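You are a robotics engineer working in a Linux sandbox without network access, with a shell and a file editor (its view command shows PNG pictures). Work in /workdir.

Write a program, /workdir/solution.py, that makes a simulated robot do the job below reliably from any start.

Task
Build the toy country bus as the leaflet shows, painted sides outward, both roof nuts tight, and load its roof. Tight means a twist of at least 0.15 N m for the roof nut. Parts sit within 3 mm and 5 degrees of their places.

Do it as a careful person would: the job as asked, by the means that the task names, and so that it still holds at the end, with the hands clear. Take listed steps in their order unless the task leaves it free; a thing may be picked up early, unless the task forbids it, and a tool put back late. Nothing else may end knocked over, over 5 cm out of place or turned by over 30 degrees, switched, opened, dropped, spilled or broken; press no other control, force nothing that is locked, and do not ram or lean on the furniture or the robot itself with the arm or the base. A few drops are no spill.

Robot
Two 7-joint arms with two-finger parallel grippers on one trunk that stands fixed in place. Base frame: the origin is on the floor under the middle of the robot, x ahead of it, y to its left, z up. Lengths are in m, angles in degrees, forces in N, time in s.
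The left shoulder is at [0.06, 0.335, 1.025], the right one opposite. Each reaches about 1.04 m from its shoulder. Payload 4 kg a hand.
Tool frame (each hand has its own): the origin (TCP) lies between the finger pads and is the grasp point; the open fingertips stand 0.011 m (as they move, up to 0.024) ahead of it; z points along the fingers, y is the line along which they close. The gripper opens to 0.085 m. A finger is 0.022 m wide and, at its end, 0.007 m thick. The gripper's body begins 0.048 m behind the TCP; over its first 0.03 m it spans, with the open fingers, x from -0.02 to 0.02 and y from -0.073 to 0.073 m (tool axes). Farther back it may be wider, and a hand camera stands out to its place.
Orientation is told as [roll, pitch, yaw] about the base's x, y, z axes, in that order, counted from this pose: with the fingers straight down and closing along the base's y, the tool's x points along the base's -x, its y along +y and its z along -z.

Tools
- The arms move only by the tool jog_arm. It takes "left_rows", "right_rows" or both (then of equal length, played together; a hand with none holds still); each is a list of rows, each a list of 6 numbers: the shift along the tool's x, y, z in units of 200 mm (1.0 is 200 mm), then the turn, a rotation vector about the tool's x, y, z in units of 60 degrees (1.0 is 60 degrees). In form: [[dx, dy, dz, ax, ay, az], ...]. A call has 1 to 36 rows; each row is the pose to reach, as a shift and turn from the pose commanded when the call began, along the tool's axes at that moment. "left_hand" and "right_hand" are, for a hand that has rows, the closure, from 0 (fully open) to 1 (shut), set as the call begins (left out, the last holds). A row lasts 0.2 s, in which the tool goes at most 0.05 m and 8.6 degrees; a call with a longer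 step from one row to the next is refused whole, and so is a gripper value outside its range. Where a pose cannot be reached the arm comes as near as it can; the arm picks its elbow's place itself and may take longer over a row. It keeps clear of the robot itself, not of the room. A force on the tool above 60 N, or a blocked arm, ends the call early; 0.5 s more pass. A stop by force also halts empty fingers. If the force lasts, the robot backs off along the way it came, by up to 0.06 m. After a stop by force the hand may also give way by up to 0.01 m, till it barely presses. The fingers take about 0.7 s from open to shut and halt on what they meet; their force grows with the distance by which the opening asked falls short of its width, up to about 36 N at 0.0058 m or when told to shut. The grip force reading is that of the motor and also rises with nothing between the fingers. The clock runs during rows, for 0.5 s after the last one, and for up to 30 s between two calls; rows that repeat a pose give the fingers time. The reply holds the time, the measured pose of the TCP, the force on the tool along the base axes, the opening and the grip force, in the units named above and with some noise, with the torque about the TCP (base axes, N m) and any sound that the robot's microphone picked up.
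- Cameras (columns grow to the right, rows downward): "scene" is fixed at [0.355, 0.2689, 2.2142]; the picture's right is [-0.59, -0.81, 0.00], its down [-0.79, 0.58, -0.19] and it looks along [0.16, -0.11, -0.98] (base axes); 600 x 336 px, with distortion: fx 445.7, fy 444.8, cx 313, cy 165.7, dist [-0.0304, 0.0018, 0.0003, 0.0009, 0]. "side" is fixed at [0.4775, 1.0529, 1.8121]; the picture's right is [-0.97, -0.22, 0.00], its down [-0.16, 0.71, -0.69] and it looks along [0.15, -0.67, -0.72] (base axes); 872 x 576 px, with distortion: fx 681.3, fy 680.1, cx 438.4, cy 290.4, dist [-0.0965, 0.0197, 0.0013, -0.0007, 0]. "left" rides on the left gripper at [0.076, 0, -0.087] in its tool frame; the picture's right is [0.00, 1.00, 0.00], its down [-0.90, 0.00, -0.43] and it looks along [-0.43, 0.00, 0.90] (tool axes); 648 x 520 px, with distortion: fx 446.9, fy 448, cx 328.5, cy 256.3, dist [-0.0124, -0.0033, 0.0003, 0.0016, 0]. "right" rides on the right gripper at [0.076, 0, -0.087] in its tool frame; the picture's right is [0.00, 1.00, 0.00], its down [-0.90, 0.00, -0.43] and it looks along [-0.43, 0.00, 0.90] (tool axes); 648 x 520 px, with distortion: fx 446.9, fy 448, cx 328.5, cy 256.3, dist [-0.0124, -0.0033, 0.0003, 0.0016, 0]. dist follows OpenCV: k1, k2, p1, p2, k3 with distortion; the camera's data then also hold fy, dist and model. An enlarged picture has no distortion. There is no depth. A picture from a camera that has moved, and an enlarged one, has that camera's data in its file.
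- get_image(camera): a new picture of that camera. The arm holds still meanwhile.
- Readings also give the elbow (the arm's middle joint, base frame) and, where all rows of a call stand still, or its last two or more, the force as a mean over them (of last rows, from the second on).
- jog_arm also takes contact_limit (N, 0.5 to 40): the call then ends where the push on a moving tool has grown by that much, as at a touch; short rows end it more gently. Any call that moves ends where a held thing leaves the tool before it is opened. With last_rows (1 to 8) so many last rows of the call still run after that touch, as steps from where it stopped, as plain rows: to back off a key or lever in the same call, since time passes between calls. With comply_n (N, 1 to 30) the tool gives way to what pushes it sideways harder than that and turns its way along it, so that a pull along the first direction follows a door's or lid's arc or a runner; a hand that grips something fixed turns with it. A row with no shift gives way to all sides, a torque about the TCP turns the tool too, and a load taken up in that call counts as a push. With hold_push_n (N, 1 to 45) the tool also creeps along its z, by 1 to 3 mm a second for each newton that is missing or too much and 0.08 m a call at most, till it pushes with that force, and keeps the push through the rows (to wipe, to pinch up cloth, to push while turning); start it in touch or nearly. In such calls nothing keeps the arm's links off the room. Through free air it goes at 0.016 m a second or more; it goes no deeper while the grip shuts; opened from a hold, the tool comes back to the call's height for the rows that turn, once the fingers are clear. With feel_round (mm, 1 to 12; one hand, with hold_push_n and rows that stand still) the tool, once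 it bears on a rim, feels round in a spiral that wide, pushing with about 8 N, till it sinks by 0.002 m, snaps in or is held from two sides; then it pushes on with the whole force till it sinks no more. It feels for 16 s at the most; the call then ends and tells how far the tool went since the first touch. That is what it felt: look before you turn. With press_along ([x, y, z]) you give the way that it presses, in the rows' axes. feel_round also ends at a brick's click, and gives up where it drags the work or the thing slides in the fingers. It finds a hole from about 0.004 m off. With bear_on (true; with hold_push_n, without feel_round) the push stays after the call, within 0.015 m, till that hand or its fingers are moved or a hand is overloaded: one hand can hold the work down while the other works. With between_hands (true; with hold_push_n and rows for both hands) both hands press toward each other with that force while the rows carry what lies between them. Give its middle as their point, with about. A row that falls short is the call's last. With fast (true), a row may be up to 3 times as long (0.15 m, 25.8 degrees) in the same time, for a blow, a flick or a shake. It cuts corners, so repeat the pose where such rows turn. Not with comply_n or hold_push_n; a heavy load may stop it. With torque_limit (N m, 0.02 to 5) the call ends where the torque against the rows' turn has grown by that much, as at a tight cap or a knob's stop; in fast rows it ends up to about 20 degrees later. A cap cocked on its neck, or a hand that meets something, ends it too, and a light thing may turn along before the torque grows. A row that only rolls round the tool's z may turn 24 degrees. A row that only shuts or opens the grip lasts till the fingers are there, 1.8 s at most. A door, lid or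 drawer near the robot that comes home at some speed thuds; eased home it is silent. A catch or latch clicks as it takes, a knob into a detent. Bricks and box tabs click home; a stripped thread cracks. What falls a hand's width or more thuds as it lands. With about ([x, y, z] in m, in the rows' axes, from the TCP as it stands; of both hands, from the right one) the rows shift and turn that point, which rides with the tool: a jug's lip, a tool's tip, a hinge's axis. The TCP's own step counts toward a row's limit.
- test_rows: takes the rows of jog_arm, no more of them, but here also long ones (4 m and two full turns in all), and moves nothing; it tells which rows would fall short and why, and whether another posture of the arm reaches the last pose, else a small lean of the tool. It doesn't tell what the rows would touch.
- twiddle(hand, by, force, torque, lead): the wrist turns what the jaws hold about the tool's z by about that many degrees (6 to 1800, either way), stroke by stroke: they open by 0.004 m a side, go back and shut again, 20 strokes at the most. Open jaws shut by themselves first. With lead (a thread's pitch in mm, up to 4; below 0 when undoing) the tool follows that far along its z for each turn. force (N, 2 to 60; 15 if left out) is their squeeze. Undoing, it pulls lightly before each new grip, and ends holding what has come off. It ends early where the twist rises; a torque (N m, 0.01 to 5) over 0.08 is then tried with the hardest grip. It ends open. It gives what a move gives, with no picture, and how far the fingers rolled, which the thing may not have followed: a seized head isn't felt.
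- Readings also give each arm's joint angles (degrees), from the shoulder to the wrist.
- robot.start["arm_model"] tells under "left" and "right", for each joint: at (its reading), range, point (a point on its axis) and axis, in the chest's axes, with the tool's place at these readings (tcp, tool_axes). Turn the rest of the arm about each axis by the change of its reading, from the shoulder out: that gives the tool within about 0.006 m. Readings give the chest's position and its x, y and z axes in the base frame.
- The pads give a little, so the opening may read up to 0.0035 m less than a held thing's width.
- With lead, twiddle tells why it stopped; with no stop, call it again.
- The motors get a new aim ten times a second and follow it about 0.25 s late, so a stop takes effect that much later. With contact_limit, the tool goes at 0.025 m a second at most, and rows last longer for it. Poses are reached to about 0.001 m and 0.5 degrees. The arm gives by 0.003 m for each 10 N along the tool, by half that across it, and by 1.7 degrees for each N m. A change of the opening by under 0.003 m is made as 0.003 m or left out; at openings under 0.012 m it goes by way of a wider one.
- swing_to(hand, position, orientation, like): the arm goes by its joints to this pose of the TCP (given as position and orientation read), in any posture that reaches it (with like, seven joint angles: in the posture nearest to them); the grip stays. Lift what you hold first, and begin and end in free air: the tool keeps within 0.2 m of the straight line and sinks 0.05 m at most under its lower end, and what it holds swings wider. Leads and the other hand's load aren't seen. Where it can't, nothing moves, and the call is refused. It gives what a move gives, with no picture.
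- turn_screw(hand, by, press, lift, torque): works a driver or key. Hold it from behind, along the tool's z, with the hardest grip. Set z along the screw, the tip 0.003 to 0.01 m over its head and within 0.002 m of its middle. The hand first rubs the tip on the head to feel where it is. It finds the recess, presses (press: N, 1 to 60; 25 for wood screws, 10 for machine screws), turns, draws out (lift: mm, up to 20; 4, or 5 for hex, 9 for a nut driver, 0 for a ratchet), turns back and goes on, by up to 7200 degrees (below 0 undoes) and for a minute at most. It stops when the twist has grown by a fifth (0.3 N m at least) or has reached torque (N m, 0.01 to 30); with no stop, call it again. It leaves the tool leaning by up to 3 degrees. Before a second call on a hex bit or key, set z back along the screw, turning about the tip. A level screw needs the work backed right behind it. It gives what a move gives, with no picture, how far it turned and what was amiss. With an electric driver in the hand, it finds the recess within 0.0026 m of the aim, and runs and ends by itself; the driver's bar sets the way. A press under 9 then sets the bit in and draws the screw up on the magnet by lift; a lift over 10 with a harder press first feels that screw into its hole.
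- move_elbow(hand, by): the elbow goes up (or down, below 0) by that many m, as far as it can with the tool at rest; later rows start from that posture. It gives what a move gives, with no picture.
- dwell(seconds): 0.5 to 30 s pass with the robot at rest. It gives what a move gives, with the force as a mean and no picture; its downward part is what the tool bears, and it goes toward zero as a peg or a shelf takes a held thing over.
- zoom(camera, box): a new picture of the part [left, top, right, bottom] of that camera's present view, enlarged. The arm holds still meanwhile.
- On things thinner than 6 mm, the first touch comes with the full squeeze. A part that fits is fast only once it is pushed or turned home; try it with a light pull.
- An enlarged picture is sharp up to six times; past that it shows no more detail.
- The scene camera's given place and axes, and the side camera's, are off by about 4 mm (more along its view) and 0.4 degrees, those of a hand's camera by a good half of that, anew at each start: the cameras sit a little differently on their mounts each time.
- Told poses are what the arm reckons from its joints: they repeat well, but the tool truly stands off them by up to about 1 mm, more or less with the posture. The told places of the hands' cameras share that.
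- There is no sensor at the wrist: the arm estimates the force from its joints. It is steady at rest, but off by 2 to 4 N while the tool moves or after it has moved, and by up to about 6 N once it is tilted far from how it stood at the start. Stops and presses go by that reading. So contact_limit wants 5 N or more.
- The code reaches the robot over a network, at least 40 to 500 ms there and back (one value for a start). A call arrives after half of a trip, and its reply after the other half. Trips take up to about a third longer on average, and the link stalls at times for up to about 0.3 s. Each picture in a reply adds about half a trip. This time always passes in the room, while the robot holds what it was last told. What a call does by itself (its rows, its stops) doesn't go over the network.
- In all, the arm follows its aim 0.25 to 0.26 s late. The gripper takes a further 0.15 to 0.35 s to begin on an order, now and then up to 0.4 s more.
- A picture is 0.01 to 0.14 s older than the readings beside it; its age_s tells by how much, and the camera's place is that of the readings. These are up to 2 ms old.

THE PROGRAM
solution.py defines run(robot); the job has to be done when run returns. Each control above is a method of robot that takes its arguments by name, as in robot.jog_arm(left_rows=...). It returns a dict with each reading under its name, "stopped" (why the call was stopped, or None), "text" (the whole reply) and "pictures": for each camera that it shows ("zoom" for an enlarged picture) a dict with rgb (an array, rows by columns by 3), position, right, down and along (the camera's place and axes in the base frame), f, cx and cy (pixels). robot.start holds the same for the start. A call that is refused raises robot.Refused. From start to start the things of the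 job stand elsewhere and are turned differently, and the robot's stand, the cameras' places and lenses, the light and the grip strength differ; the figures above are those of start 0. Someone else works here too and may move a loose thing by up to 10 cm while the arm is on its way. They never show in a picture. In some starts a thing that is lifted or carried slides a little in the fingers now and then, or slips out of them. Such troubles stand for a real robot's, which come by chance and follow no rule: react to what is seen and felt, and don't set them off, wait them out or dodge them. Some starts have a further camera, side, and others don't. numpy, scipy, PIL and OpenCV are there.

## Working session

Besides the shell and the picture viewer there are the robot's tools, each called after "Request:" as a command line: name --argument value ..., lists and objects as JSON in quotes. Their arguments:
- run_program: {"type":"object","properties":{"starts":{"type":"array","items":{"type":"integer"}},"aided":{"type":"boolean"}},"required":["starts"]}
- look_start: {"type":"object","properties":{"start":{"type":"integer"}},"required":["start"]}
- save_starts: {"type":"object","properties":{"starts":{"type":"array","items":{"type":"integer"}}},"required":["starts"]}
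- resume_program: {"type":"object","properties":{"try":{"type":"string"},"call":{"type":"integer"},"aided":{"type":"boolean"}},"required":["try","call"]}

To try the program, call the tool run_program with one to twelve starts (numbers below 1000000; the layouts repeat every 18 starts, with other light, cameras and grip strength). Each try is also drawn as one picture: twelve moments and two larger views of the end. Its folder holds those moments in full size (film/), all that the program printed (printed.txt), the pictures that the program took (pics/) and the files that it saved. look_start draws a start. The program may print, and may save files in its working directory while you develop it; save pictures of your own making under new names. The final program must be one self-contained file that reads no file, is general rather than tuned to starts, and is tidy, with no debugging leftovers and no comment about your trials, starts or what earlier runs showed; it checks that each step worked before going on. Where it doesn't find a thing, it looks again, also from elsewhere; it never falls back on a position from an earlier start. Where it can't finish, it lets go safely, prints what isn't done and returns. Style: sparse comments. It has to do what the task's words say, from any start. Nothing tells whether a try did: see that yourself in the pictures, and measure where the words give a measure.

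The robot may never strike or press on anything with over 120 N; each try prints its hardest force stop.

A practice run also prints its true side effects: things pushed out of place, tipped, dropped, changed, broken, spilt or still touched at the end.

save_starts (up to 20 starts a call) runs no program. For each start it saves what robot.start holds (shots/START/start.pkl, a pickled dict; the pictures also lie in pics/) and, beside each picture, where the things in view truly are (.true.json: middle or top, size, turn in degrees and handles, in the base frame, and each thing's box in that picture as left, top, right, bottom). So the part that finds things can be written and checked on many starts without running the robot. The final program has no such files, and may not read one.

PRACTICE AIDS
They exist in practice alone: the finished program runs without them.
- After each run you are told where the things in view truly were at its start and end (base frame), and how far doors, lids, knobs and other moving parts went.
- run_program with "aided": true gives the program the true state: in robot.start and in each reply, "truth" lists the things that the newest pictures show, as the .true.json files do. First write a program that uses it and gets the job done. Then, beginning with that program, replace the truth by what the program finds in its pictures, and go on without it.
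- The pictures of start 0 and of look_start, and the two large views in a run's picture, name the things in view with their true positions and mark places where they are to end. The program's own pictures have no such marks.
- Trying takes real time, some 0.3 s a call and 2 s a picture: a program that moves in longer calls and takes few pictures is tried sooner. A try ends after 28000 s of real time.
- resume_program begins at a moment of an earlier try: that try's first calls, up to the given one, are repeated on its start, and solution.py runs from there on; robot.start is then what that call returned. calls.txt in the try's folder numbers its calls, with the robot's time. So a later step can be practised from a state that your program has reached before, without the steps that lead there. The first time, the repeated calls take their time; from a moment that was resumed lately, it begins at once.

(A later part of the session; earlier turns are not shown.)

```bash
cd /workdir/dev; cat hook.py; echo -------; cat e8.py; echo -------; cat e15.py; echo -------; cat e16.py; echo ------; cat st.py; echo -----; cat d1.py
```

```text
# ---- development hooks
import pickle, time, os, traceback
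LOG=None; JOINTS=False
def log(*a):
    LOG.write(' '.join(str(x) for x in a)+'\n'); LOG.flush()
class Counted:
    def __init__(s,r,n=0): s.r=r; s.n=n; s.start=r.start; s.t=0; s.last=r.start
    def __getattr__(s,k):
        f=getattr(s.r,k)
        if not callable(f) or isinstance(f,type): return f
        def g(**kw):
            s.n+=1; rep=f(**kw); s.t=rep.get('t',s.t); s.last=rep
            if rep.get('stopped') or k not in('jog_arm','get_image') or 'sound' in rep['text'] or 'reach' in rep['text']:
                log(f'   #{s.n} {k} |',' / '.join(l for l in rep['text'].split('\n') if not l.startswith(('left_','right_','chest','t:','left joints allow','right joints allow')))[:260].replace('the force on the tool changed by as much as was asked; the commanded pose now lies on the row\'s line, as far along as the tool got','TOUCH'),[np.round(rep[h+'_ft_force'],1).tolist() for h in HANDS if h+'_rows' in kw or kw.get('hand')==h])
            for h in HANDS:
                if k!='get_image' and (h+'_rows' in kw or kw.get('hand')==h) and (JOINTS or rep[h+'_joint angles'][5]<30 or rep[h+'_elbow'][2]<1.15):
                    log(f'     #{s.n} J {h}',np.round(rep[h+'_joint angles']).astype(int).tolist(),'elbow',np.round(rep[h+'_elbow'],2).tolist(),np.round(rep[h+'_position'],2).tolist(),np.round(rep[h+'_orientation']).astype(int).tolist())
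            return rep
        return g
def f3(v): return '('+' '.join('%.1f'%x for x in v)+')'
def delta(A,B):
    return f3((B-A)[:3,3]/MM)+f3(np.degrees(Rotation.from_matrix(B[:3,:3]@A[:3,:3].T).as_rotvec()))
def overlay(view, items, others=()):
    im=view.rgb[:,:,::-1].copy()
    for shape,T in items:
        p,a,w=shape.outline(apply(inv(T),view.eye)); P=apply(T,p); P=P[view.sees(P,others)]
        for u,v in view.project(P): cv2.circle(im,(int(u*16),int(v*16)),14,(255,0,255),-1,cv2.LINE_AA,4)
    return im
def spy(cls,name,before=None,after=None):
    f=getattr(cls,name)
    def g(s,*a,**k):
        if before: before(s,*a,**k)
        r=f(s,*a,**k)
        if after: after(s,r,*a,**k)
        return r
    setattr(cls,name,g)
def _refit(s,r,shape,T,views,near,far,without,axes=None,latest=None):
    n=s.robot.n; kind=without[0].kind; m=frame(shape.middle)
    log(f'   #{n} fit {kind}{" held" if axes is not None else ""} q{r[1]:.2f}',delta(T@m,r[0]@m),f'e{r[2]:.0f}')
    os.makedirs('fits',exist_ok=True); cv2.imwrite(f'fits/{n:04d}_{kind.replace(" ","")}.jpg',overlay(views[-1],[(shape,r[0])],s.placed(without)))
spy(Bench,'refit',after=_refit)
def _take(s,thing,p):
    a=p.arm; st=p.start@p.grasp; g=p.goal@p.grasp
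    log(f' #{s.robot.n} t{s.robot.t:.0f} take {thing.kind} m{p.merit:.1f} {a.hand} w{p.width/MM:.0f} o{p.opening/MM:.0f} at {f3(p.grasp[:3,3]/MM)} yaw {a.attitude(st)[0]:.0f}>{a.attitude(g)[0]:.0f} lean {f3(a.attitude(st)[1])} ease {a.ease(st)/MM:.0f} {a.ease(g)/MM:.0f} from {f3(p.start[:2,3]/MM)} to {f3(p.goal[:2,3]/MM)}'+('' if min(p.start[2,2],p.goal[2,2])>0.99 else f' up {f2(p.start[2,:3])}>{f2(p.goal[2,:3])} lean2 {f3(a.attitude(g)[1])}'))
spy(Builder,'take',_take,lambda s,r,t,p:log(f'   #{s.robot.n} gripped {p.arm.width/MM:.1f}',delta(inv(p.grasp),p.arm.grip)))
_misfit=Shape.misfit
def _mf(*a):
    r=_misfit(*a); import sys; n=sys._getframe(1).f_code.co_name
    if n!='sits' or r[1]<0.02: log('     misfit',n,f3(np.array(r)/MM))
    return r
Shape.misfit=_mf
def f2(v): return '('+' '.join('%.2f'%x for x in v)+')'
spy(Bench,'refind',lambda s,t,v:log(f' #{s.robot.n} REFIND {t.kind}'),lambda s,r,t,v:log('  refound',f3(t.middle/MM),f2(t.pose[2,:3]),round(yaw_of(t.pose))))
spy(Bench,'review',lambda s,t:dump(s,'review '+t.kind))
_sf=search_freely
def search_freely(sights,shape,places,level,others,last):
    m,T=_sf(sights,shape,places,level,others,last); log(f'  free m{m:.2f}',f3(apply(T,shape.middle)/MM),f2(T[2,:3]),round(yaw_of(T)))
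    os.makedirs('fits',exist_ok=True); ims=[overlay(s.view,[(shape,T)],others) for s in sights[:4]]
    if len(ims)==4: cv2.imwrite(f'fits/{BENCH[0].robot.n:04d}_free.jpg',cv2.resize(np.vstack([np.hstack(ims[:2]),np.hstack(ims[2:])]),(648,520),interpolation=cv2.INTER_AREA))
    return m,T
BENCH=[]
_search=search
def search(sights,shape,*a):
    r=_search(sights,shape,*a); log('  search',next((k for k,v in SHAPES.items() if v is shape),'?'),' '.join(f'{m:.2f}{f3(T[:2,3]/MM)}{yaw_of(T):.0f}' for m,T in r[:3])); return r
_ms=mark_score
def mark_score(sights,shape,T):
    r=_ms(sights,shape,T); log('  mark',shape.mark,round(r,2)); return r
_print=print
def print(*a):
    log("PRINT",*a)
    _print(str(a[0])[:110])
def dump(s,tag):
    idx={id(t):k for k,t in enumerate(s.things)}
    pickle.dump(dict(n=s.robot.n,table=s.table,things=[(t.pose,idx.get(id(t.base))) for t in s.things],steps=[t.step for t in s.things],focus=idx[id(s.focus)],active=s.arms.index(s.active) if s.active else None,
        arms=[(a.aim,a.mount,a.bias,a.readings,idx.get(id(a.held)),a.grip,a.span) for a in s.arms]),open(f'state_{s.robot.n}.pkl','wb'))
    log(f'== #{s.robot.n} t{s.robot.t:.0f} cpu{time.process_time():.0f} {tag}')
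def load(s,f):
    d=pickle.load(open(f,'rb')); s.robot.n=d['n']; s.table=d['table']; s.active=None if d['active'] is None else s.arms[d['active']]
    for t,(p,b) in zip(s.things,d['things']): t.pose=p; t.base=None if b is None else s.things[b]
    if 'steps' in d:
        s.focus=s.things[d['focus']]
        for t,k in zip(s.things,d['steps']): t.step=k
    else:
        for t in s.things:
            if t.base: t.step=next(k for k in range(len(STEPS)) if STEPS[k][0]==t.kind and s.sits(t,k))
    s.survey=lambda:None
    for a,(aim,mo,bi,re,h,gr,sp) in zip(s.arms,d['arms']): a.first_grip=gr; a.aim,a.mount,a.bias,a.readings,a.grip,a.span=aim,mo,bi,re,gr,sp; a.held=None if h is None else s.things[h]
spy(Builder,'do_step',lambda s,k:dump(s,STEPS[k][0]))
def begin(robot,state=None):
    global LOG
    LOG=open('log.txt','w')
    if state:
        st=pickle.load(open('/workdir/shots/0/start.pkl','rb'))
        for k in ('arm_model','chest position'): robot.start.setdefault(k,st[k])
    b=Builder(Counted(robot)); BENCH[:]=[b]
    if state: load(b,state)
    return b
def _held(s,arm,view,tag='held'):
    os.makedirs('held',exist_ok=True)
    pickle.dump(dict(png=cv2.imencode('.png',view.rgb)[1],K=view.K,pose=view.pose,tool=view.tool,width=arm.width,span=arm.span,kind=arm.held.kind,first=arm.first_grip,grip=arm.grip,table=s.table,
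        others=[(t.kind,t.pose) for t in s.things if t is not arm.held and t.pose is not None]),open(f'held/{s.robot.n:04d}_{tag}.pkl','wb'))
spy(Bench,'confirm_held',_held)
if os.path.exists('/workdir/dev/REF'): spy(Builder,'take',after=lambda s,r,t,p:t.base or _held(s,p.arm,p.arm.view(p.arm.picture()),'ref'))
_hs=hole_shade
def hole_shade(*a):
    r=_hs(*a); log('  hole shade',round(r,2)); return r
spy(Builder,'shove',lambda s,t:log(f' #{s.robot.n} SHOVE {t.kind}',f3(t.middle/MM)),lambda s,r,t:log(f' #{s.robot.n} shoved',[f3(a.tool[:3,3]/MM) for a in s.arms]))
def _hm(s,r,t,views):
    mem=s.family(t); sh=s.assembly(mem); T,q,e=fit(sh,t.pose,views,spread(1,1),s.placed(mem)); log(f'  has_moved {t.kind} {"fitted" if t.base else "loose"} q{q:.2f} e{e:.0f} off{sh.offset(T,t.pose)/MM:.1f} {r}')
spy(Bench,'has_moved',after=_hm)
-------
def run(robot):
    b=begin(robot)
    try: b.build()
    except (Trouble,SystemExit) as e: print('END '+repr(e))
    except Exception: log(traceback.format_exc()); print('CRASH')
    b.finish()
-------
def run(robot):
    b=begin(robot,'/workdir/runs/035_start402/state_288.pkl')
    do=b.do_step
    def stop(k):
        if STEPS[k][0]=='green seat': raise SystemExit
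        do(k)
    b.do_step=stop
    try: b.build()
    except (Trouble,SystemExit) as e: print('END '+repr(e))
    except Exception: log(traceback.format_exc()); print('CRASH')
    b.finish()
-------

RATE=0.28
def run(robot):
    b=begin(robot); left=robot.start['left_position']
    rng=np.random.default_rng(int(abs(left[0]*1e4+left[1]*1e5+robot.start['pictures']['scene']['rgb'].sum())))
    todo={}
    def armed(s,r,t,p):
        todo.clear()
        if not t.base and rng.random()<(0.12 if t.kind in ('tailboard','windscreen') else RATE) and len(t.__dict__.setdefault('drops',[]))<1: todo.update(leg=int(rng.random()<0.45),share=rng.uniform(0.05,0.95),thing=t)
    spy(Builder,'take',after=armed)
    move=Bench.move
    def dropping(s,arm,goal,opening=None,**o):
        if arm.held and todo.get('thing') is arm.held:
            d=(goal-arm.tool)[:3,3]; leg=int(np.hypot(*d[:2])>0.02)
            if leg>=todo['leg'] and np.linalg.norm(d)>0.02:
                poses=[arm.within(T) for T in arm.line(arm.aim,goal@inv(arm.bias))]
                k=max(1,int(todo['share']*len(poses))); t=todo.pop('thing'); t.drops.append(1)
                if arm.follow(poses[:k]) is None:
                    log(f'DROP {t.kind} leg{leg} at',f3(apply(arm.tool@arm.grip,t.shape.middle)/MM),'bus',f3(s.chassis.pose[:3,3]/MM))
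                    arm.follow((poses[k:]+[poses[-1]])[:2],min(WIDE,arm.span+6*MM))
                raise Trouble(f'injected drop of the {t.kind}')
        return move(s,arm,goal,opening,**o)
    Bench.move=dropping
    global print
    pr=print; lost=[0]
    def print(*a):
        pr(*a); lost[0]=(lost[0]+1)*('was not found' in a[0])
        if lost[0]>=3: lost[0]=0; raise SystemExit
    try: b.build()
    except (Trouble,SystemExit) as e: print('END '+repr(e))
    except Exception: log(traceback.format_exc()); print('CRASH')
    b.finish()
------
import re,sys,glob,collections
H=[];Q=collections.defaultdict(list)
for f in sorted(sum([glob.glob(f'/workdir/runs/{r}_start*/log.txt') for r in sys.argv[1:]],[])):
    tag=f.split('start')[1][:-8]; L=open(f).read().split('\n== ')[1:]
    for s in L:
        kind=re.match(r'#\d+ t\d+ cpu\d+ (.*)',s).group(1)
        hs=re.findall(r'misfit lower_home \((\S+) (\S+)\)',s)
        H+=[float(h[0]) for h in hs]
        if len(hs)>1: print(tag,kind,'tries',' '.join(h[0] for h in hs))
        for q,a,b in re.findall(r'q(\S+) [^\n]*\n\s+misfit see_home \((\S+) (\S+)\)',s):
            Q[kind.split()[-1]].append(float(q))
            if max(abs(float(a)),float(b))>2.0: print('   check',tag,kind,q,a,b)
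        for k,q in re.findall(r'fit (.*) held q(\S+)',s): Q['held '+k.split()[-1]].append(float(q))
        if kind=='nut': print(tag,'nut',re.findall(r'rolled: (\S+)',s))
        if kind=='board' and s.count('TOUCH')>3: print(tag,'board touches',s.count('TOUCH'))
print(sorted(collections.Counter(round(h) for h in H).items()))
print({k:sorted(v)[:3] for k,v in Q.items()})
-----
from lib import *
exec(open('hook.py').read().split('def dump')[1].join(['def dump','']).split("spy(Builder,'do_step'")[0])
def f3(v): return '('+' '.join('%.1f'%x for x in v)+')'
def bench(f):
    r=FakeRobot(0); b=Builder(r); load(b,f); return b
if __name__=='__main__':
  for n in (391,407):
    b=bench(f'/workdir/runs/024_start206/state_{n}.pkl')
    base,place=b.site(10); goal=base.pose@place; t=b.roof
    print(n,f3(t.pose[:3,3]/MM),t.pose[2,:3],yaw_of(t.pose),f3(goal[:3,3]/MM),goal[2,:3])
    p=b.plan(t,[(goal,0)]); print(p and (p.merit,p.arm.hand,p.grasp.round(3),p.width))
    up=t.pose[2,:3]
    for w,axes,places,merit in holds(t.shape,tuple(up.round(2)),range(-60,61,5))[:8]: print(round(w/MM,1),axes[:,2].round(2),axes[:,1].round(2),len(places),merit.max().round(2))
def states(run): return sorted(glob.glob(f'/workdir/runs/{run}/state_*.pkl'),key=lambda f:int(f.split('_')[-1][:-4]))
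def pics(b,run,lo,hi):
    out=[]
    for f in sorted(glob.glob(f'/workdir/runs/{run}/pics/*.png'),key=lambda f:int(os.path.basename(f).split('_')[0])):
        n,h=os.path.basename(f)[:-4].split('_')[:2]
        if lo<=int(n)<=hi and h in HANDS:
            a=b.arms[HANDS.index(h)]; a.width=0.085; out.append(a.view(loadpic(f)))
    return out
```

```bash
cd /workdir/runs/037_start416; grep -n "DROP\|PRINT\|^==" log.txt | tail -50; echo; awk '/== #7[0-9][0-9]/{f=1} f' log.txt | cut -c1-220 | head -120
```

```text
620:== #717 t1766 cpu339 wheel
624:DROP wheel leg1 at (687.2 -162.0 922.9) bus (619.1 -26.7 791.3)
625:PRINT Trouble: injected drop of the wheel.
626:== #729 t1790 cpu340 review wheel
642:== #750 t1851 cpu363 wheel
661:== #771 t1887 cpu365 churn
680:== #795 t1922 cpu368 suitcase
699:== #817 t1952 cpu371 oranges
703:DROP oranges leg1 at (687.5 -149.1 948.2) bus (619.7 -26.0 789.9)
704:PRINT Trouble: injected drop of the oranges.
705:== #829 t1972 cpu372 review oranges
733:== #895 t2179 cpu455 bonnet
746:PRINT Trouble: the hand had no room to grasp the bonnet.
747:== #911 t2209 cpu476 review oranges
764:== #928 t2276 cpu500 bonnet
771:PRINT Trouble: the hand had no room to grasp the bonnet.
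772:== #928 t2276 cpu520 review bonnet
788:== #950 t2356 cpu541 bonnet
795:PRINT Trouble: the hand had no room to grasp the bonnet.
796:== #950 t2356 cpu562 review bonnet
812:== #972 t2435 cpu582 bonnet
819:PRINT Trouble: the hand had no room to grasp the bonnet.
820:== #972 t2435 cpu598 review bonnet
836:== #994 t2506 cpu617 bonnet
843:PRINT Trouble: the hand had no room to grasp the bonnet.
844:== #994 t2506 cpu636 review bonnet
860:== #1016 t2583 cpu656 bonnet
867:PRINT Trouble: the hand had no room to grasp the bonnet.
868:== #1016 t2583 cpu676 review bonnet
884:== #1038 t2661 cpu698 bonnet
891:PRINT Trouble: the hand had no room to grasp the bonnet.
892:== #1038 t2661 cpu717 review bonnet
908:== #1060 t2740 cpu739 bonnet
915:PRINT Trouble: the hand had no room to grasp the bonnet.
916:== #1060 t2740 cpu758 review bonnet
932:== #1082 t2820 cpu779 bonnet
939:PRINT Trouble: the hand had no room to grasp the bonnet.
940:== #1082 t2820 cpu799 review bonnet
956:== #1104 t2897 cpu821 bonnet
963:PRINT Trouble: the hand had no room to grasp the bonnet.
964:== #1104 t2897 cpu840 review bonnet
980:== #1126 t2977 cpu863 bonnet
987:PRINT Trouble: the hand had no room to grasp the bonnet.
988:== #1126 t2977 cpu883 review bonnet
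1004:== #1148 t3056 cpu904 bonnet
1011:PRINT Trouble: the hand had no room to grasp the bonnet.
1012:== #1148 t3056 cpu924 review bonnet
1028:== #1170 t3136 cpu946 bonnet
1035:PRINT Trouble: the hand had no room to grasp the bonnet.
1036:PRINT Not done. Still to be fitted: bonnet, oranges, sack.

== #717 t1766 cpu339 wheel
 #717 t1766 take wheel m2.3 right w44 o56 at (2.5 0.0 25.5) yaw 215>121 lean (2.8 -4.1) ease 33 84 from (766.0 -228.7) to (620.9 -105.1)
   #720 fit wheel q0.98 (0.6 0.3 -0.0)(-0.0 0.0 -0.1) e68
   #724 gripped 43.6 (0.1 0.0 -0.2)(0.0 0.1 0.0)
DROP wheel leg1 at (687.2 -162.0 922.9) bus (619.1 -26.7 791.3)
PRINT Trouble: injected drop of the wheel.
== #729 t1790 cpu340 review wheel
   #741 fit chassis q0.89 (-0.2 -0.0 -0.5)(0.0 -0.0 -0.2) e4031
 #741 REFIND wheel
  search wheel 1.20(648.6 -126.2)-3 1.11(652.8 -139.2)5 1.10(652.8 -139.2)5
  free m2.07 (672.7 -149.5 894.5) (0.00 0.02 1.00) -84
  free m2.12 (673.3 -148.6 894.7) (-0.00 0.00 1.00) 60
   #750 fit chassis q0.80 (0.9 0.8 -0.3)(0.0 0.1 -0.1) e1787
  refound (673.3 -148.6 894.7) (-0.00 0.00 1.00) 60
  has_moved sack loose q0.95 e367 off1.8 False
  has_moved oranges loose q0.87 e482 off1.2 False
  has_moved suitcase loose q0.96 e436 off0.9 False
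  has_moved churn loose q0.90 e213 off1.0 False
  has_moved bonnet fitted q0.88 e21 off1.1 False
  has_moved crest fitted q0.96 e266 off1.1 False
  has_moved ladder fitted q0.94 e522 off2.3 False
  has_moved grille fitted q0.97 e39 off0.9 False
== #750 t1851 cpu363 wheel
 #750 t1851 take wheel m2.5 right w44 o56 at (0.0 0.0 24.5) yaw 120>121 lean (-0.0 0.3) ease 48 80 from (673.3 -148.6) to (621.2 -104.4)
   #752 fit wheel q0.97 (0.4 -0.1 -0.2)(0.1 -0.2 0.1) e68
   #756 gripped 44.0 (0.1 0.0 -0.4)(0.0 0.1 0.0)
   #760 fit wheel held q0.94 (0.1 -0.2 -0.6)(-0.1 -0.1 0.0) e67
   #760 fit roof q0.89 (0.1 0.7 0.1)(-0.0 0.0 0.2) e233
     misfit line_up (19.2 0.6)
   #763 fit wheel held q0.94 (0.1 -0.2 -0.6)(-0.1 -0.1 0.0) e67
   #763 fit roof q0.89 (-0.1 -0.0 -0.0)(0.0 0.0 0.0) e212
     misfit line_up (12.2 0.2)
   #765 fit wheel held q0.96 (0.1 -0.2 -0.6)(-0.1 -0.1 0.0) e67
   #765 fit roof q0.88 (0.1 0.0 0.2)(0.0 0.0 0.0) e180
     misfit lower_home (0.8 0.2)
   #768 fit roof q0.90 (0.0 0.0 0.0)(-0.0 0.0 -0.0) e271
   #768 fit wheel q0.96 (-0.0 0.3 0.0)(-0.0 -0.0 0.0) e68
     misfit see_home (0.0 0.3)
   #771 fit roof q0.90 (-0.4 -0.8 -0.7)(0.0 0.0 -0.0) e487
   #771 fit wheel q0.99 (0.3 0.2 0.0)(-0.0 -0.1 0.0) e70
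     misfit see_home (0.0 0.3)
== #771 t1887 cpu365 churn
 #771 t1887 take churn m3.5 right w27 o39 at (2.5 0.0 28.5) yaw 183>151 lean (0.6 -10.0) ease 32 103 from (784.2 -163.9) to (598.4 -50.7)
   #774 fit churn q0.89 (1.0 0.1 0.7)(-0.0 -0.0 0.1) e62
   #779 gripped 27.6 (0.4 0.0 -0.2)(0.0 0.1 0.0)
   #783 fit churn held q0.84 (0.2 -0.1 0.1)(0.1 0.1 0.0) e63
   #783 fit roof q0.86 (0.0 0.7 0.5)(0.0 0.0 0.1) e295
     misfit line_up (18.5 1.4)
   #786 fit churn held q0.87 (0.2 -0.2 0.2)(0.1 0.1 -0.0) e63
   #786 fit roof q0.86 (0.1 0.1 -0.1)(0.0 0.0 0.0) e287
     misfit line_up (11.8 0.2)
   #788 fit churn held q0.86 (0.3 -0.2 0.1)(-0.0 -0.1 0.0) e63
   #788 fit roof q0.86 (-0.0 0.1 0.0)(-0.0 0.0 -0.0) e268
     misfit lower_home (1.2 0.7)
   #791 fit roof q0.90 (-0.0 -0.1 0.0)(0.0 -0.0 -0.0) e356
   #791 fit churn q0.86 (-0.1 -0.5 0.5)(0.1 -0.3 -0.0) e63
     misfit see_home (0.6 0.5)
   #795 fit roof q0.91 (-0.1 -1.0 -0.6)(-0.0 -0.0 0.1) e762
   #795 fit churn q0.89 (-0.6 0.0 -0.3)(0.1 -0.1 0.0) e56
     misfit see_home (-0.3 0.6)
== #795 t1922 cpu368 suitcase
 #795 t1922 take suitcase m3.9 right w21 o33 at (0.0 0.0 39.5) yaw 249>271 lean (-0.0 0.0) ease 105 35 from (677.1 -360.3) to (644.4 -52.2)
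   #798 fit suitcase q0.97 (0.7 -0.3 0.1)(-0.0 0.0 -0.3) e112
   #802 gripped 20.0 (-0.0 0.0 0.4)(0.0 -0.1 0.0)
   #806 fit suitcase held q0.94 (-0.0 -0.5 -0.1)(-0.2 -0.1 -0.0) e103
   #806 fit roof q0.85 (0.0 0.4 0.1)(-0.0 -0.0 -0.1) e290
     misfit line_up (18.1 0.7)
   #809 fit suitcase held q0.95 (-0.0 -0.5 -0.1)(-0.2 -0.1 -0.0) e104
   #809 fit roof q0.85 (-0.2 0.2 0.5)(-0.0 -0.0 0.0) e279
     misfit line_up (11.9 0.5)
   #811 fit suitcase held q0.94 (-0.1 -0.4 0.0)(-0.1 -0.1 -0.1) e105
   #811 fit roof q0.83 (0.4 -0.3 -0.3)(0.0 0.0 0.1) e251
     misfit lower_home (0.6 0.3)
   #814 fit roof q0.87 (-0.2 -0.1 0.1)(-0.0 -0.0 -0.0) e335
   #814 fit suitcase q0.97 (0.1 -0.3 0.5)(-0.0 -0.0 -0.0) e110
     misfit see_home (0.5 0.3)
   #817 fit roof q0.88 (0.3 0.2 -0.4)(-0.0 -0.0 -0.1) e621
   #817 fit suitcase q0.98 (0.1 -0.5 0.2)(0.0 -0.2 0.0) e157
     misfit see_home (0.2 0.5)
== #817 t1952 cpu371 oranges
 #817 t1952 take oranges m1.4 right w32 o44 at (5.0 0.0 37.5) yaw 269>271 lean (10.0 -0.1) ease 74 39 from (709.2 -226.3) to (641.9 8.2)
   #820 fit oranges q0.95 (1.0 -0.3 0.0)(0.0 0.0 0.3) e129
   #824 gripped 32.0 (-0.2 0.0 -0.1)(0.0 -0.1 0.0)
DROP oranges leg1 at (687.5 -149.1 948.2) bus (619.7 -26.0 789.9)
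PRINT Trouble: injected drop of the oranges.
== #829 t1972 cpu372 review oranges
   #841 fit chassis q0.88 (-1.0 -0.3 0.5)(0.0 -0.0 -0.1) e4595
 #841 REFIND oranges
  search oranges 1.09(659.0 -126.5)-31 1.05(666.2 -117.1)-93 1.03(663.0 -120.0)-160
  free m2.34 (672.8 -100.8 915.2) (-0.01 0.00 1.00) -91
  free m2.33 (673.5 -100.5 915.7) (0.00 0.00 1.00) -92
   #850 fit chassis q0.84 (0.8 0.3 0.2)(0.1 0.0 -0.0) e2697
  refound (673.5 -100.5 915.7) (0.00 0.00 1.00) -92
  has_moved sack loose q0.96 e370 off1.5 False
  has_moved bonnet fitted q0.65 e120 off2.1 True
 #850 REFIND bonnet
  search bonnet 0.83(1199.6 302.6)-158 0.82(1204.5 304.4)27 0.71(1188.5 305.0)102
  free m1.79 (593.5 96.5 804.3) (-0.03 0.41 0.91) -178
  free m1.77 (594.0 100.6 804.3) (0.09 0.09 0.99) 180
   #866 jog_arm | left hand out of reach, approached as far as the arm can: row 14 (row 14: joint 7 at its end (1 is at the shoulder); short by 0.017 m and 4.0 degrees) [[0.1, 2.5, 0.3]]
     #875 J right [-48, 31, -78, 118, 28, 13, 83] elbow [0.2, -0.49, 1.39] [0.52, -0.11, 1.02] [46, 12, -50]
  search bonnet 0.90(1219.5 497.4)-127 0.83(1204.0 -284.4)-0 0.76(1162.9 -226.6)-14
  free m1.83 (591.8 96.7 806.0) (-0.03 -0.14 0.99) -89
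  free m2.15 (596.0 96.3 816.3) (0.01 0.20 0.98) -90
   #895 fit chassis q0.85 (-0.4 0.2 0.1)(-0.1 -0.1 -0.1) e2132
  refound (596.0 96.3 816.3) (0.01 0.20 0.98) -90
     misfit sits (10.8 18.4)
  has_moved crest fitted q0.95 e440 off0.9 False
  has_moved ladder fitted q0.91 e344 off1.5 False
  has_moved grille fitted q0.97 e244 off0.9 False
  has_moved suitcase fitted q0.97 e494 off0.9 False
  has_moved wheel fitted q0.96 e261 off0.3 False
  has_moved churn fitted q0.89 e218 off1.2 False
== #895 t2179 cpu455 bonnet
     misfit sits (10.8 18.4)
     misfit sits (10.8 18.4)
 #895 t2179 take oranges m4.0 right w42 o54 at (0.0 0.0 29.5) yaw 178>181 lean (-0.1 -0.2) ease 29 98 from (673.5 -100.5) to (685.6 -353.3)
   #898 fit oranges q0.95 (-0.3 0.4 -0.1)(0.0 -0.2 0.0) e160
   #902 gripped 42.0 (-0.2 0.0 1.1)(0.0 -0.4 0.0)
   #906 fit oranges held q0.94 (0.4 0.0 0.2)(0.0 0.3 -0.0) e153
```

```bash
cd /workdir/runs/037_start416; ls; ls film; cat printed.txt | tail -20; ls fits | tail -50; ls pics | sed -n '300,420p' | tr '\n' ' '
```

```text
calls.txt
film
film.png
fits
held
log.txt
pics
printed.txt
solution.py
state_100.pkl
state_1016.pkl
state_1038.pkl
state_1060.pkl
state_1082.pkl
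state_1104.pkl
state_1126.pkl
state_1148.pkl
state_117.pkl
state_1170.pkl
state_141.pkl
state_167.pkl
state_196.pkl
state_217.pkl
state_270.pkl
state_28.pkl
state_291.pkl
state_311.pkl
state_334.pkl
state_375.pkl
state_398.pkl
state_467.pkl
state_493.pkl
state_506.pkl
state_519.pkl
state_537.pkl
state_55.pkl
state_560.pkl
state_592.pkl
state_603.pkl
state_623.pkl
state_669.pkl
state_695.pkl
state_717.pkl
state_729.pkl
state_750.pkl
state_771.pkl
state_795.pkl
state_817.pkl
state_829.pkl
state_89.pkl
state_895.pkl
state_911.pkl
state_928.pkl
state_950.pkl
state_972.pkl
state_994.pkl
00_0s.png
01_70s.png
02_119s.png
03_274s.png
04_442s.png
05_675s.png
06_930s.png
07_1204s.png
08_1552s.png
09_2176s.png
10_2703s.png
11_3168s.png
Trouble: injected drop of the board.
Trouble: injected drop of the board.
Trouble: the left arm was stopped: stopped in row 4 (left hand): the held thing left the tool; the commanded p
Trouble: injected drop of the nut.
Trouble: injected drop of the wheel.
Trouble: injected drop of the oranges.
Trouble: the hand had no room to grasp the bonnet.
Trouble: the hand had no room to grasp the bonnet.
Trouble: the hand had no room to grasp the bonnet.
Trouble: the hand had no room to grasp the bonnet.
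Trouble: the hand had no room to grasp the bonnet.
Trouble: the hand had no room to grasp the bonnet.
Trouble: the hand had no room to grasp the bonnet.
Trouble: the hand had no room to grasp the bonnet.
Trouble: the hand had no room to grasp the bonnet.
Trouble: the hand had no room to grasp the bonnet.
Trouble: the hand had no room to grasp the bonnet.
Trouble: the hand had no room to grasp the bonnet.
Trouble: the hand had no room to grasp the bonnet.
Not done. Still to be fitted: bonnet, oranges, sack.
0906_oranges.jpg
0911_oranges.jpg
0920_chassis.jpg
0920_free.jpg
0928_chassis.jpg
0928_free.jpg
0937_chassis.jpg
0937_free.jpg
0950_chassis.jpg
0950_free.jpg
0959_chassis.jpg
0959_free.jpg
0972_chassis.jpg
0972_free.jpg
0981_chassis.jpg
0981_free.jpg
0994_chassis.jpg
0994_free.jpg
1003_chassis.jpg
1003_free.jpg
1016_chassis.jpg
1016_free.jpg
1025_chassis.jpg
1025_free.jpg
1038_chassis.jpg
1038_free.jpg
1047_chassis.jpg
1047_free.jpg
1060_chassis.jpg
1060_free.jpg
1069_chassis.jpg
1069_free.jpg
1082_chassis.jpg
1082_free.jpg
1091_chassis.jpg
1091_free.jpg
1104_chassis.jpg
1104_free.jpg
1113_chassis.jpg
1113_free.jpg
1126_chassis.jpg
1126_free.jpg
1135_chassis.jpg
1135_free.jpg
1148_chassis.jpg
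1148_free.jpg
1157_chassis.jpg
1157_free.jpg
1170_chassis.jpg
1170_free.jpg
243_left.png 245_left.json 245_left.png 247_left.json 247_left.png 250_left.json 250_left.png 252_left.json 252_left.png 255_left.json 255_left.png 264_left.json 264_left.png 269_left.json 269_left.png 273_left.json 273_left.png 282_left.json 282_left.png 287_left.json 287_left.png 296_left.json 296_left.png 299_left.json 299_left.png 301_left.json 301_left.png 304_left.json 304_left.png 308_left.json 308_left.png 311_right.json 311_right.png 320_right.json 320_right.png 323_right.json 323_right.png 325_right.json 325_right.png 328_right.json 328_right.png 330_right.json 330_right.png 334_left.json 334_left.png 342_left.json 342_left.png 345_left.json 345_left.png 348_left.json 348_left.png 351_left.json 351_left.png 354_left.json 354_left.png 363_left.json 363_left.png 366_left.json 366_left.png 369_left.json 369_left.png 372_left.json 372_left.png 375_left.json 375_left.png 379_right.json 379_right.png 387_right.json 387_right.png 392_right.json 392_right.png 396_left.json 396_left.png 405_left.json 405_left.png 409_left.json 409_left.png 421_left.json 421_left.png 424_left.json 424_left.png 426_left.json 426_left.png 428_left.json 428_left.png 431_left.json 431_left.png 433_left.json 433_left.png 436_right.json 436_right.png 438_right.json 438_right.png 441_left.json 441_left.png 444_left.json 444_left.png 447_left.json 447_left.png 455_left.json 455_left.png 460_left.json 460_left.png 465_left.json 465_left.png 474_left.json 474_left.png 479_left.json 479_left.png 482_left.json 482_left.png 484_left.json 484_left.png 486_left.json 486_left.png 488_left.json 488_left.png 491_left.json 491_left.png 499_left.json 499_left.png 
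```

```bash
cd /workdir/runs/037_start416; sed -n 470,622p log.txt | cut -c1-200; ls pics | grep png | awk -F_ '$1>500 && $1<900' | sort -n | tr '\n' ' '
```

```text
  has_moved purple seat fitted q0.00 e0 off0.0 False
  has_moved teal seat fitted q0.00 e0 off0.0 False
  has_moved board fitted q0.00 e0 off0.0 False
  has_moved board fitted q1.00 e8 off0.8 False
  has_moved grille fitted q0.97 e225 off0.2 False
== #537 t1070 cpu288 roof
   #539 fit chassis q0.90 (0.4 0.4 -0.1)(-0.0 0.0 0.0) e1190
 #539 t1088 take roof m3.7 left w6 o18 at (-0.3 -52.6 36.5) yaw 120>90 lean (-0.0 0.0) ease 53 60 from (774.1 424.0) to (619.2 -39.1)
   #542 fit roof q0.92 (0.5 0.7 0.6)(0.0 0.0 0.2) e272
   #546 gripped 6.8 (0.0 0.0 -0.6)(0.0 0.1 0.0)
   #550 fit roof held q0.90 (-0.2 -0.1 0.6)(-0.2 -0.3 -0.0) e149
     misfit line_up (27.4 0.6)
   #553 fit roof held q0.90 (-0.2 -0.1 0.5)(-0.2 -0.3 -0.0) e149
     misfit line_up (18.6 0.5)
   #555 fit roof held q0.89 (-0.2 -0.1 0.6)(-0.2 -0.5 -0.0) e150
     misfit lower_home (1.4 0.9)
   #558 fit chassis q0.88 (0.3 -0.0 0.0)(0.0 0.0 -0.0) e41
   #558 fit roof q0.94 (0.3 0.1 0.7)(-0.1 -0.0 -0.0) e231
     misfit see_home (1.0 0.4)
   #560 fit chassis q0.92 (-0.6 -0.1 -0.2)(-0.0 0.0 0.2) e766
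   #560 fit roof q0.96 (0.9 -0.0 0.6)(0.0 0.1 -0.1) e613
     misfit see_home (0.7 1.1)
== #560 t1115 cpu291 nut
 #560 t1115 take nut m1.5 right w25 o37 at (0.0 0.0 26.5) yaw 81>120 lean (-0.0 -0.0) ease 16 10 from (768.6 -365.5) to (618.7 57.9)
     #562 J right [5, 73, 39, 28, -37, 85, -87] elbow [0.46, -0.3, 1.14] [0.77, -0.37, 0.8] [0, 0, 80]
     #563 J right [5, 73, 39, 29, -38, 84, -86] elbow [0.46, -0.3, 1.15] [0.77, -0.37, 0.8] [0, 0, 81]
   #564 fit nut q0.90 (0.9 0.7 0.2)(0.0 0.0 -0.0) e29
     #565 J right [5, 74, 39, 29, -38, 82, -86] elbow [0.47, -0.3, 1.14] [0.77, -0.36, 0.78] [0, 0, 81]
     #566 J right [5, 74, 39, 30, -38, 82, -86] elbow [0.47, -0.3, 1.14] [0.77, -0.36, 0.78] [0, 0, 81]
     #567 J right [5, 75, 38, 30, -38, 81, -86] elbow [0.47, -0.3, 1.13] [0.77, -0.37, 0.77] [0, 0, 81]
     #568 J right [5, 75, 38, 30, -38, 81, -86] elbow [0.47, -0.3, 1.13] [0.77, -0.37, 0.77] [0, 0, 81]
   #568 gripped 24.0 (0.7 0.0 0.3)(0.0 0.2 0.0)
   #572 fit nut held q0.96 (0.1 -0.1 0.1)(0.1 0.1 0.0) e23
   #572 fit roof q0.91 (0.9 0.8 0.5)(-0.0 0.0 -0.3) e203
     misfit line_up (17.5 1.2)
   #575 fit nut held q0.98 (0.1 -0.1 0.0)(0.1 0.0 -0.0) e23
   #575 fit roof q0.90 (0.2 -0.0 0.4)(-0.0 0.0 0.0) e197
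     misfit line_up (11.0 0.5)
   #576 jog_arm | stopped in row 3 (right hand): TOUCH [[-2.7, 0.9, 2.3]]
   #577 twiddle | fingers rolled: 790.0 / strokes: 5 [[-1.1, 0.0, -0.2]]
   #578 fit roof q0.89 (-0.0 -0.2 -0.4)(-0.1 -0.0 0.1) e183
   #580 twiddle | fingers rolled: 900.0 / strokes: 6 [[-1.7, -0.7, -0.7]]
   #581 fit roof q0.90 (-0.4 0.1 -0.2)(-0.0 -0.0 0.0) e188
   #583 twiddle | fingers rolled: 490.0 / strokes: 5 / stopped: the twist at the wrist rose to the torque asked for [[-1.6, -0.9, 1.4]]
   #584 fit roof q0.85 (-0.4 0.6 0.3)(0.0 0.0 0.4) e221
   #586 twiddle | fingers rolled: 2.0 / strokes: 2 / stopped: the twist at the wrist rose to the torque asked for [[-1.3, 0.5, 0.8]]
   #587 fit roof q0.86 (0.1 -0.2 0.0)(-0.0 -0.0 0.0) e219
   #589 fit roof q0.91 (0.1 0.0 0.2)(0.0 -0.0 -0.0) e259
   #589 fit nut q0.94 (-0.2 0.0 0.0)(-0.0 0.0 0.0) e29
     misfit see_home (0.0 0.2)
   #592 fit roof q0.92 (0.0 -0.6 -0.7)(-0.0 0.0 0.1) e420
   #592 fit nut q0.96 (0.7 -0.2 0.4)(0.0 0.0 0.0) e29
     misfit see_home (0.4 0.7)
== #592 t1355 cpu293 nut
 #592 t1355 take nut m1.0 right w25 o37 at (-2.5 0.0 28.5) yaw 183>91 lean (0.7 -15.0) ease 33 120 from (834.0 -284.7) to (589.5 -365.3)
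   #595 fit nut q0.96 (0.7 0.2 0.2)(0.0 0.0 -0.0) e23
   #599 gripped 25.6 (0.4 0.0 -0.1)(0.0 0.1 0.0)
DROP nut leg0 at (834.7 -285.2 784.8) bus (619.5 -26.3 790.2)
PRINT Trouble: injected drop of the nut.
== #603 t1376 cpu297 review nut
   #612 fit chassis q0.89 (-1.0 0.4 -0.4)(0.0 0.1 -0.1) e1424
 #612 REFIND nut
  search nut 2.18(879.7 -299.6)9 2.18(879.7 -299.6)9 2.18(879.7 -299.6)9
  free m1.85 (880.1 -299.7 746.0) (0.00 -0.00 -1.00) 168
     #616 J right [27, 72, 36, 43, -2, 51, -98] elbow [0.42, -0.16, 1.15] [0.85, -0.27, 0.8] [-23, 29, 94]
     #618 J right [-10, 76, -12, 25, -12, 65, 104] elbow [0.46, -0.41, 1.13] [0.86, -0.32, 0.8] [18, 19, -86]
     #619 J right [-16, 74, -20, 36, -12, 55, 131] elbow [0.45, -0.45, 1.14] [0.86, -0.33, 0.8] [31, 14, -64]
  free m2.17 (880.5 -298.9 746.0) (0.00 0.00 1.00) 165
   #623 fit chassis q0.00 (0.0 0.0 0.0)(0.0 0.0 0.0) e0
  refound (880.5 -298.9 746.0) (0.00 0.00 1.00) 165
  has_moved crest loose q0.97 e31 off0.9 False
  has_moved ladder loose q0.92 e671 off0.7 False
  has_moved sack loose q0.84 e430 off1.5 False
  has_moved oranges loose q0.82 e555 off0.9 False
  has_moved suitcase loose q0.96 e512 off0.9 False
  has_moved wheel loose q0.98 e260 off0.8 False
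  has_moved churn loose q0.90 e225 off0.4 False
  has_moved bonnet fitted q0.00 e0 off0.0 False
  has_moved grille fitted q0.97 e8 off0.7 False
== #623 t1433 cpu326 nut
 #623 t1433 take nut m-0.1 right w25 o37 at (5.0 0.0 28.5) yaw 165>241 lean (-6.5 -24.1) ease 35 157 from (880.5 -298.9) to (589.5 -365.3)
   #625 fit nut q0.96 (0.0 -0.1 -0.2)(-0.0 -0.0 0.0) e21
     #628 J right [13, 72, 28, 40, -22, 47, -13] elbow [0.45, -0.24, 1.15] [0.88, -0.3, 0.77] [0, 25, 165]
     #629 J right [13, 72, 28, 40, -22, 47, -13] elbow [0.45, -0.24, 1.15] [0.88, -0.3, 0.77] [0, 25, 165]
   #629 gripped 26.0 (-0.6 0.0 -0.2)(0.0 0.0 0.0)
   #633 fit nut held q0.81 (0.2 0.3 -0.6)(0.0 -0.0 -0.0) e22
   #635 jog_arm | stopped in row 5 (right hand): TOUCH [[-2.6, -0.3, 0.8]]
   #638 fit nut q0.97 (-1.1 -0.0 -0.2)(0.0 -0.0 0.0) e21
 #638 t1471 take nut m2.3 right w25 o37 at (0.0 0.0 26.5) yaw 241>121 lean (0.0 -0.0) ease 189 95 from (589.0 -365.8) to (620.5 -148.2)
   #640 fit nut q0.73 (0.5 0.7 -0.4)(-0.0 0.0 0.0) e29
   #644 gripped 26.0 (0.0 0.0 0.2)(0.0 -0.0 0.0)
   #648 fit nut held q0.85 (0.3 -0.4 -0.9)(0.0 0.0 0.0) e29
   #648 fit roof q0.94 (1.2 0.8 0.5)(-0.0 0.0 0.2) e163
     misfit line_up (15.5 2.8)
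   #651 fit nut held q0.86 (0.2 -0.5 -1.0)(0.0 0.0 -0.0) e29
   #651 fit roof q0.94 (-0.1 -0.3 0.2)(0.0 0.0 0.0) e142
     misfit line_up (9.9 0.2)
   #653 twiddle | fingers rolled: 830.0 / strokes: 6 [[0.4, 1.7, 0.1]]
   #654 fit roof q0.89 (0.3 -0.1 -0.3)(0.0 0.0 -0.4) e146
   #658 twiddle | fingers rolled: 1030.0 / strokes: 6 [[-0.4, -1.2, -0.5]]
   #659 fit roof q0.93 (0.2 -0.1 0.1)(0.0 -0.0 0.3) e136
   #661 twiddle | fingers rolled: 284.0 / strokes: 4 / stopped: the twist at the wrist rose to the torque asked for [[-0.8, -0.1, 0.4]]
   #662 fit roof q0.88 (-0.8 -0.1 -0.1)(0.0 -0.0 0.2) e167
   #664 twiddle | fingers rolled: 2.0 / strokes: 2 / stopped: the twist at the wrist rose to the torque asked for [[-1.7, -0.2, 0.5]]
   #665 fit roof q0.88 (-0.0 0.0 0.2)(-0.0 0.0 0.1) e155
   #667 fit roof q0.88 (0.1 0.0 0.0)(0.0 0.0 -0.1) e216
   #667 fit nut q0.77 (0.4 -0.7 -0.4)(0.0 0.1 -0.0) e29
     misfit see_home (-0.4 0.8)
   #669 fit roof q0.92 (0.7 -0.7 -0.4)(0.0 0.0 -0.2) e367
   #669 fit nut q0.78 (-1.7 -0.4 -1.2)(0.0 -0.1 0.0) e29
     misfit see_home (-1.2 1.8)
== #669 t1691 cpu333 ladder
 #669 t1691 take ladder m3.1 right w38 o50 at (7.5 0.0 95.5) yaw 60>91 lean (8.6 -5.0) ease 47 100 from (715.8 -295.8) to (648.2 -181.3)
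   #673 fit ladder q0.93 (1.3 0.4 -0.3)(0.0 0.0 -0.2) e247
   #678 gripped 38.0 (0.1 0.0 0.1)(0.0 -0.1 0.0)
   #682 fit ladder held q0.92 (0.2 0.2 -0.1)(-0.1 -0.0 0.0) e237
   #682 fit chassis q0.86 (-0.1 0.1 0.3)(-0.0 0.0 -0.2) e231
     misfit line_up (18.5 7.2)
   #685 fit ladder held q0.91 (0.1 0.2 -0.1)(-0.1 0.0 -0.0) e237
   #685 fit chassis q0.84 (0.2 -0.0 0.2)(-0.0 0.0 -0.1) e234
     misfit line_up (11.4 0.7)
   #688 fit ladder held q0.92 (0.1 0.3 -0.0)(-0.2 0.0 -0.0) e237
   #688 fit chassis q0.86 (0.3 -0.0 0.3)(-0.0 0.0 0.0) e215
     misfit lower_home (1.0 0.6)
   #691 fit chassis q0.83 (-0.1 -0.0 -0.0)(-0.0 0.0 -0.1) e334
   #691 fit ladder q0.93 (-0.0 0.3 0.1)(0.1 -0.1 0.0) e246
     misfit see_home (0.2 0.5)
     #694 J right [-30, 36, -48, 101, 14, 29, 111] elbow [0.27, -0.46, 1.37] [0.6, -0.21, 0.93] [30, 5, -52]
   #695 fit chassis q0.84 (-0.6 -0.1 -0.4)(0.0 0.1 0.1) e478
   #695 fit ladder q0.97 (0.2 -0.6 0.0)(-0.0 -0.2 -0.1) e128
     misfit see_home (0.1 0.8)
== #695 t1733 cpu337 crest
 #695 t1733 take crest m3.0 left w12 o24 at (0.0 0.0 39.5) yaw 187>180 lean (-0.0 -0.0) ease 182 70 from (594.6 284.7) to (619.4 83.9)
   #698 fit crest q0.91 (0.1 0.0 -0.1)(0.0 0.0 0.1) e72
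   #702 gripped 12.0 (0.8 0.0 -0.2)(0.0 0.0 0.0)
   #706 fit crest held q0.95 (0.1 0.2 0.7)(-0.0 0.1 -0.0) e76
   #706 fit roof q0.84 (-1.2 -0.6 0.7)(0.0 -0.0 0.5) e184
     misfit line_up (18.9 2.4)
   #709 fit crest held q0.92 (-0.0 -0.1 0.4)(0.0 0.1 0.4) e78
   #709 fit roof q0.88 (0.2 0.1 0.4)(0.0 -0.0 0.1) e186
     misfit line_up (11.6 1.2)
   #712 fit crest held q0.95 (0.0 0.3 0.7)(-0.1 0.0 0.0) e75
   #712 fit roof q0.86 (-0.2 0.1 0.0)(0.0 -0.0 -0.0) e166
     misfit lower_home (0.7 0.7)
   #715 fit roof q0.91 (0.2 0.1 -0.2)(0.0 -0.0 0.1) e240
   #715 fit crest q0.98 (0.6 0.4 -0.1)(-0.0 -0.0 -0.1) e70
     misfit see_home (-0.1 0.8)
   #717 fit roof q0.93 (0.3 -0.3 0.0)(0.0 -0.0 -0.1) e400
   #717 fit crest q1.00 (0.3 0.1 0.1)(0.0 0.1 -0.3) e87
     misfit see_home (0.1 0.4)
== #717 t1766 cpu339 wheel
 #717 t1766 take wheel m2.3 right w44 o56 at (2.5 0.0 25.5) yaw 215>121 lean (2.8 -4.1) ease 33 84 from (766.0 -228.7) to (620.9 -105.1)
   #720 fit wheel q0.98 (0.6 0.3 -0.0)(-0.0 0.0 -0.1) e68
502_left.png 512_left.png 515_left.png 519_left.png 528_left.png 531_left.png 540_left.png 542_left.png 546_left.png 548_left.png 551_left.png 556_right.png 559_left.png 562_left.png 572_left.png 574_left.png 576_left.png 578_left.png 581_left.png 583_left.png 585_left.png 588_left.png 590_left.png 593_left.png 601_left.png 604_left.png 606_left.png 610_left.png 612_left.png 616_right.png 624_right.png 627_right.png 631_right.png 635_right.png 638_right.png 642_right.png 644_right.png 647_right.png 650_right.png 661_right.png 663_right.png 665_right.png 667_right.png 670_right.png 673_right.png 676_right.png 679_right.png 681_right.png 689_right.png 694_right.png 696_right.png 704_right.png 707_right.png 711_right.png 716_right.png 720_right.png 723_right.png 725_right.png 727_right.png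 731_right.png 740_right.png 743_right.png 746_right.png 749_right.png 753_right.png 756_left.png 764_left.png 767_left.png 770_left.png 774_left.png 776_left.png 779_right.png 792_left.png 795_right.png 797_right.png 800_right.png 802_right.png 804_right.png 806_right.png 809_right.png 812_right.png 820_right.png 823_right.png 825_right.png 828_right.png 831_right.png 834_right.png 843_right.png 846_right.png 848_right.png 851_right.png 855_right.png 858_right.png 866_right.png 869_right.png 871_right.png 874_right.png 877_right.png 880_right.png 894_left.png 897_right.png 899_right.png 
```

```bash
cd /workdir/runs/037_start416; ls fits | grep -i "free\|08[4-9]" | tr '\n' ' '; python3 -c "
import cv2,numpy as np
ims=[cv2.imread('fits/'+f) for f in ['0841_chassis.jpg','0850_chassis.jpg','0895_free.jpg','0937_free.jpg']]
cv2.imwrite('/tmp/a.png',np.vstack([np.hstack(ims[:2]),np.hstack(ims[2:])]))
"
```

```text
0086_chassis.jpg 0086_grille.jpg 0089_chassis.jpg 0089_grille.jpg 0109_free.jpg 0117_free.jpg 0205_free.jpg 0213_free.jpg 0384_free.jpg 0393_free.jpg 0528_free.jpg 0537_free.jpg 0612_free.jpg 0623_free.jpg 0741_free.jpg 0750_free.jpg 0841_chassis.jpg 0841_free.jpg 0850_chassis.jpg 0850_free.jpg 0863_free.jpg 0882_free.jpg 0895_chassis.jpg 0895_free.jpg 0898_oranges.jpg 0920_free.jpg 0928_free.jpg 0937_free.jpg 0950_free.jpg 0959_free.jpg 0972_free.jpg 0981_free.jpg 0994_free.jpg 1003_free.jpg 1016_free.jpg 1025_free.jpg 1038_free.jpg 1047_free.jpg 1060_free.jpg 1069_free.jpg 1082_free.jpg 1091_free.jpg 1104_free.jpg 1113_free.jpg 1126_free.jpg 1135_free.jpg 1148_free.jpg 1157_free.jpg 1170_free.jpg 
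```

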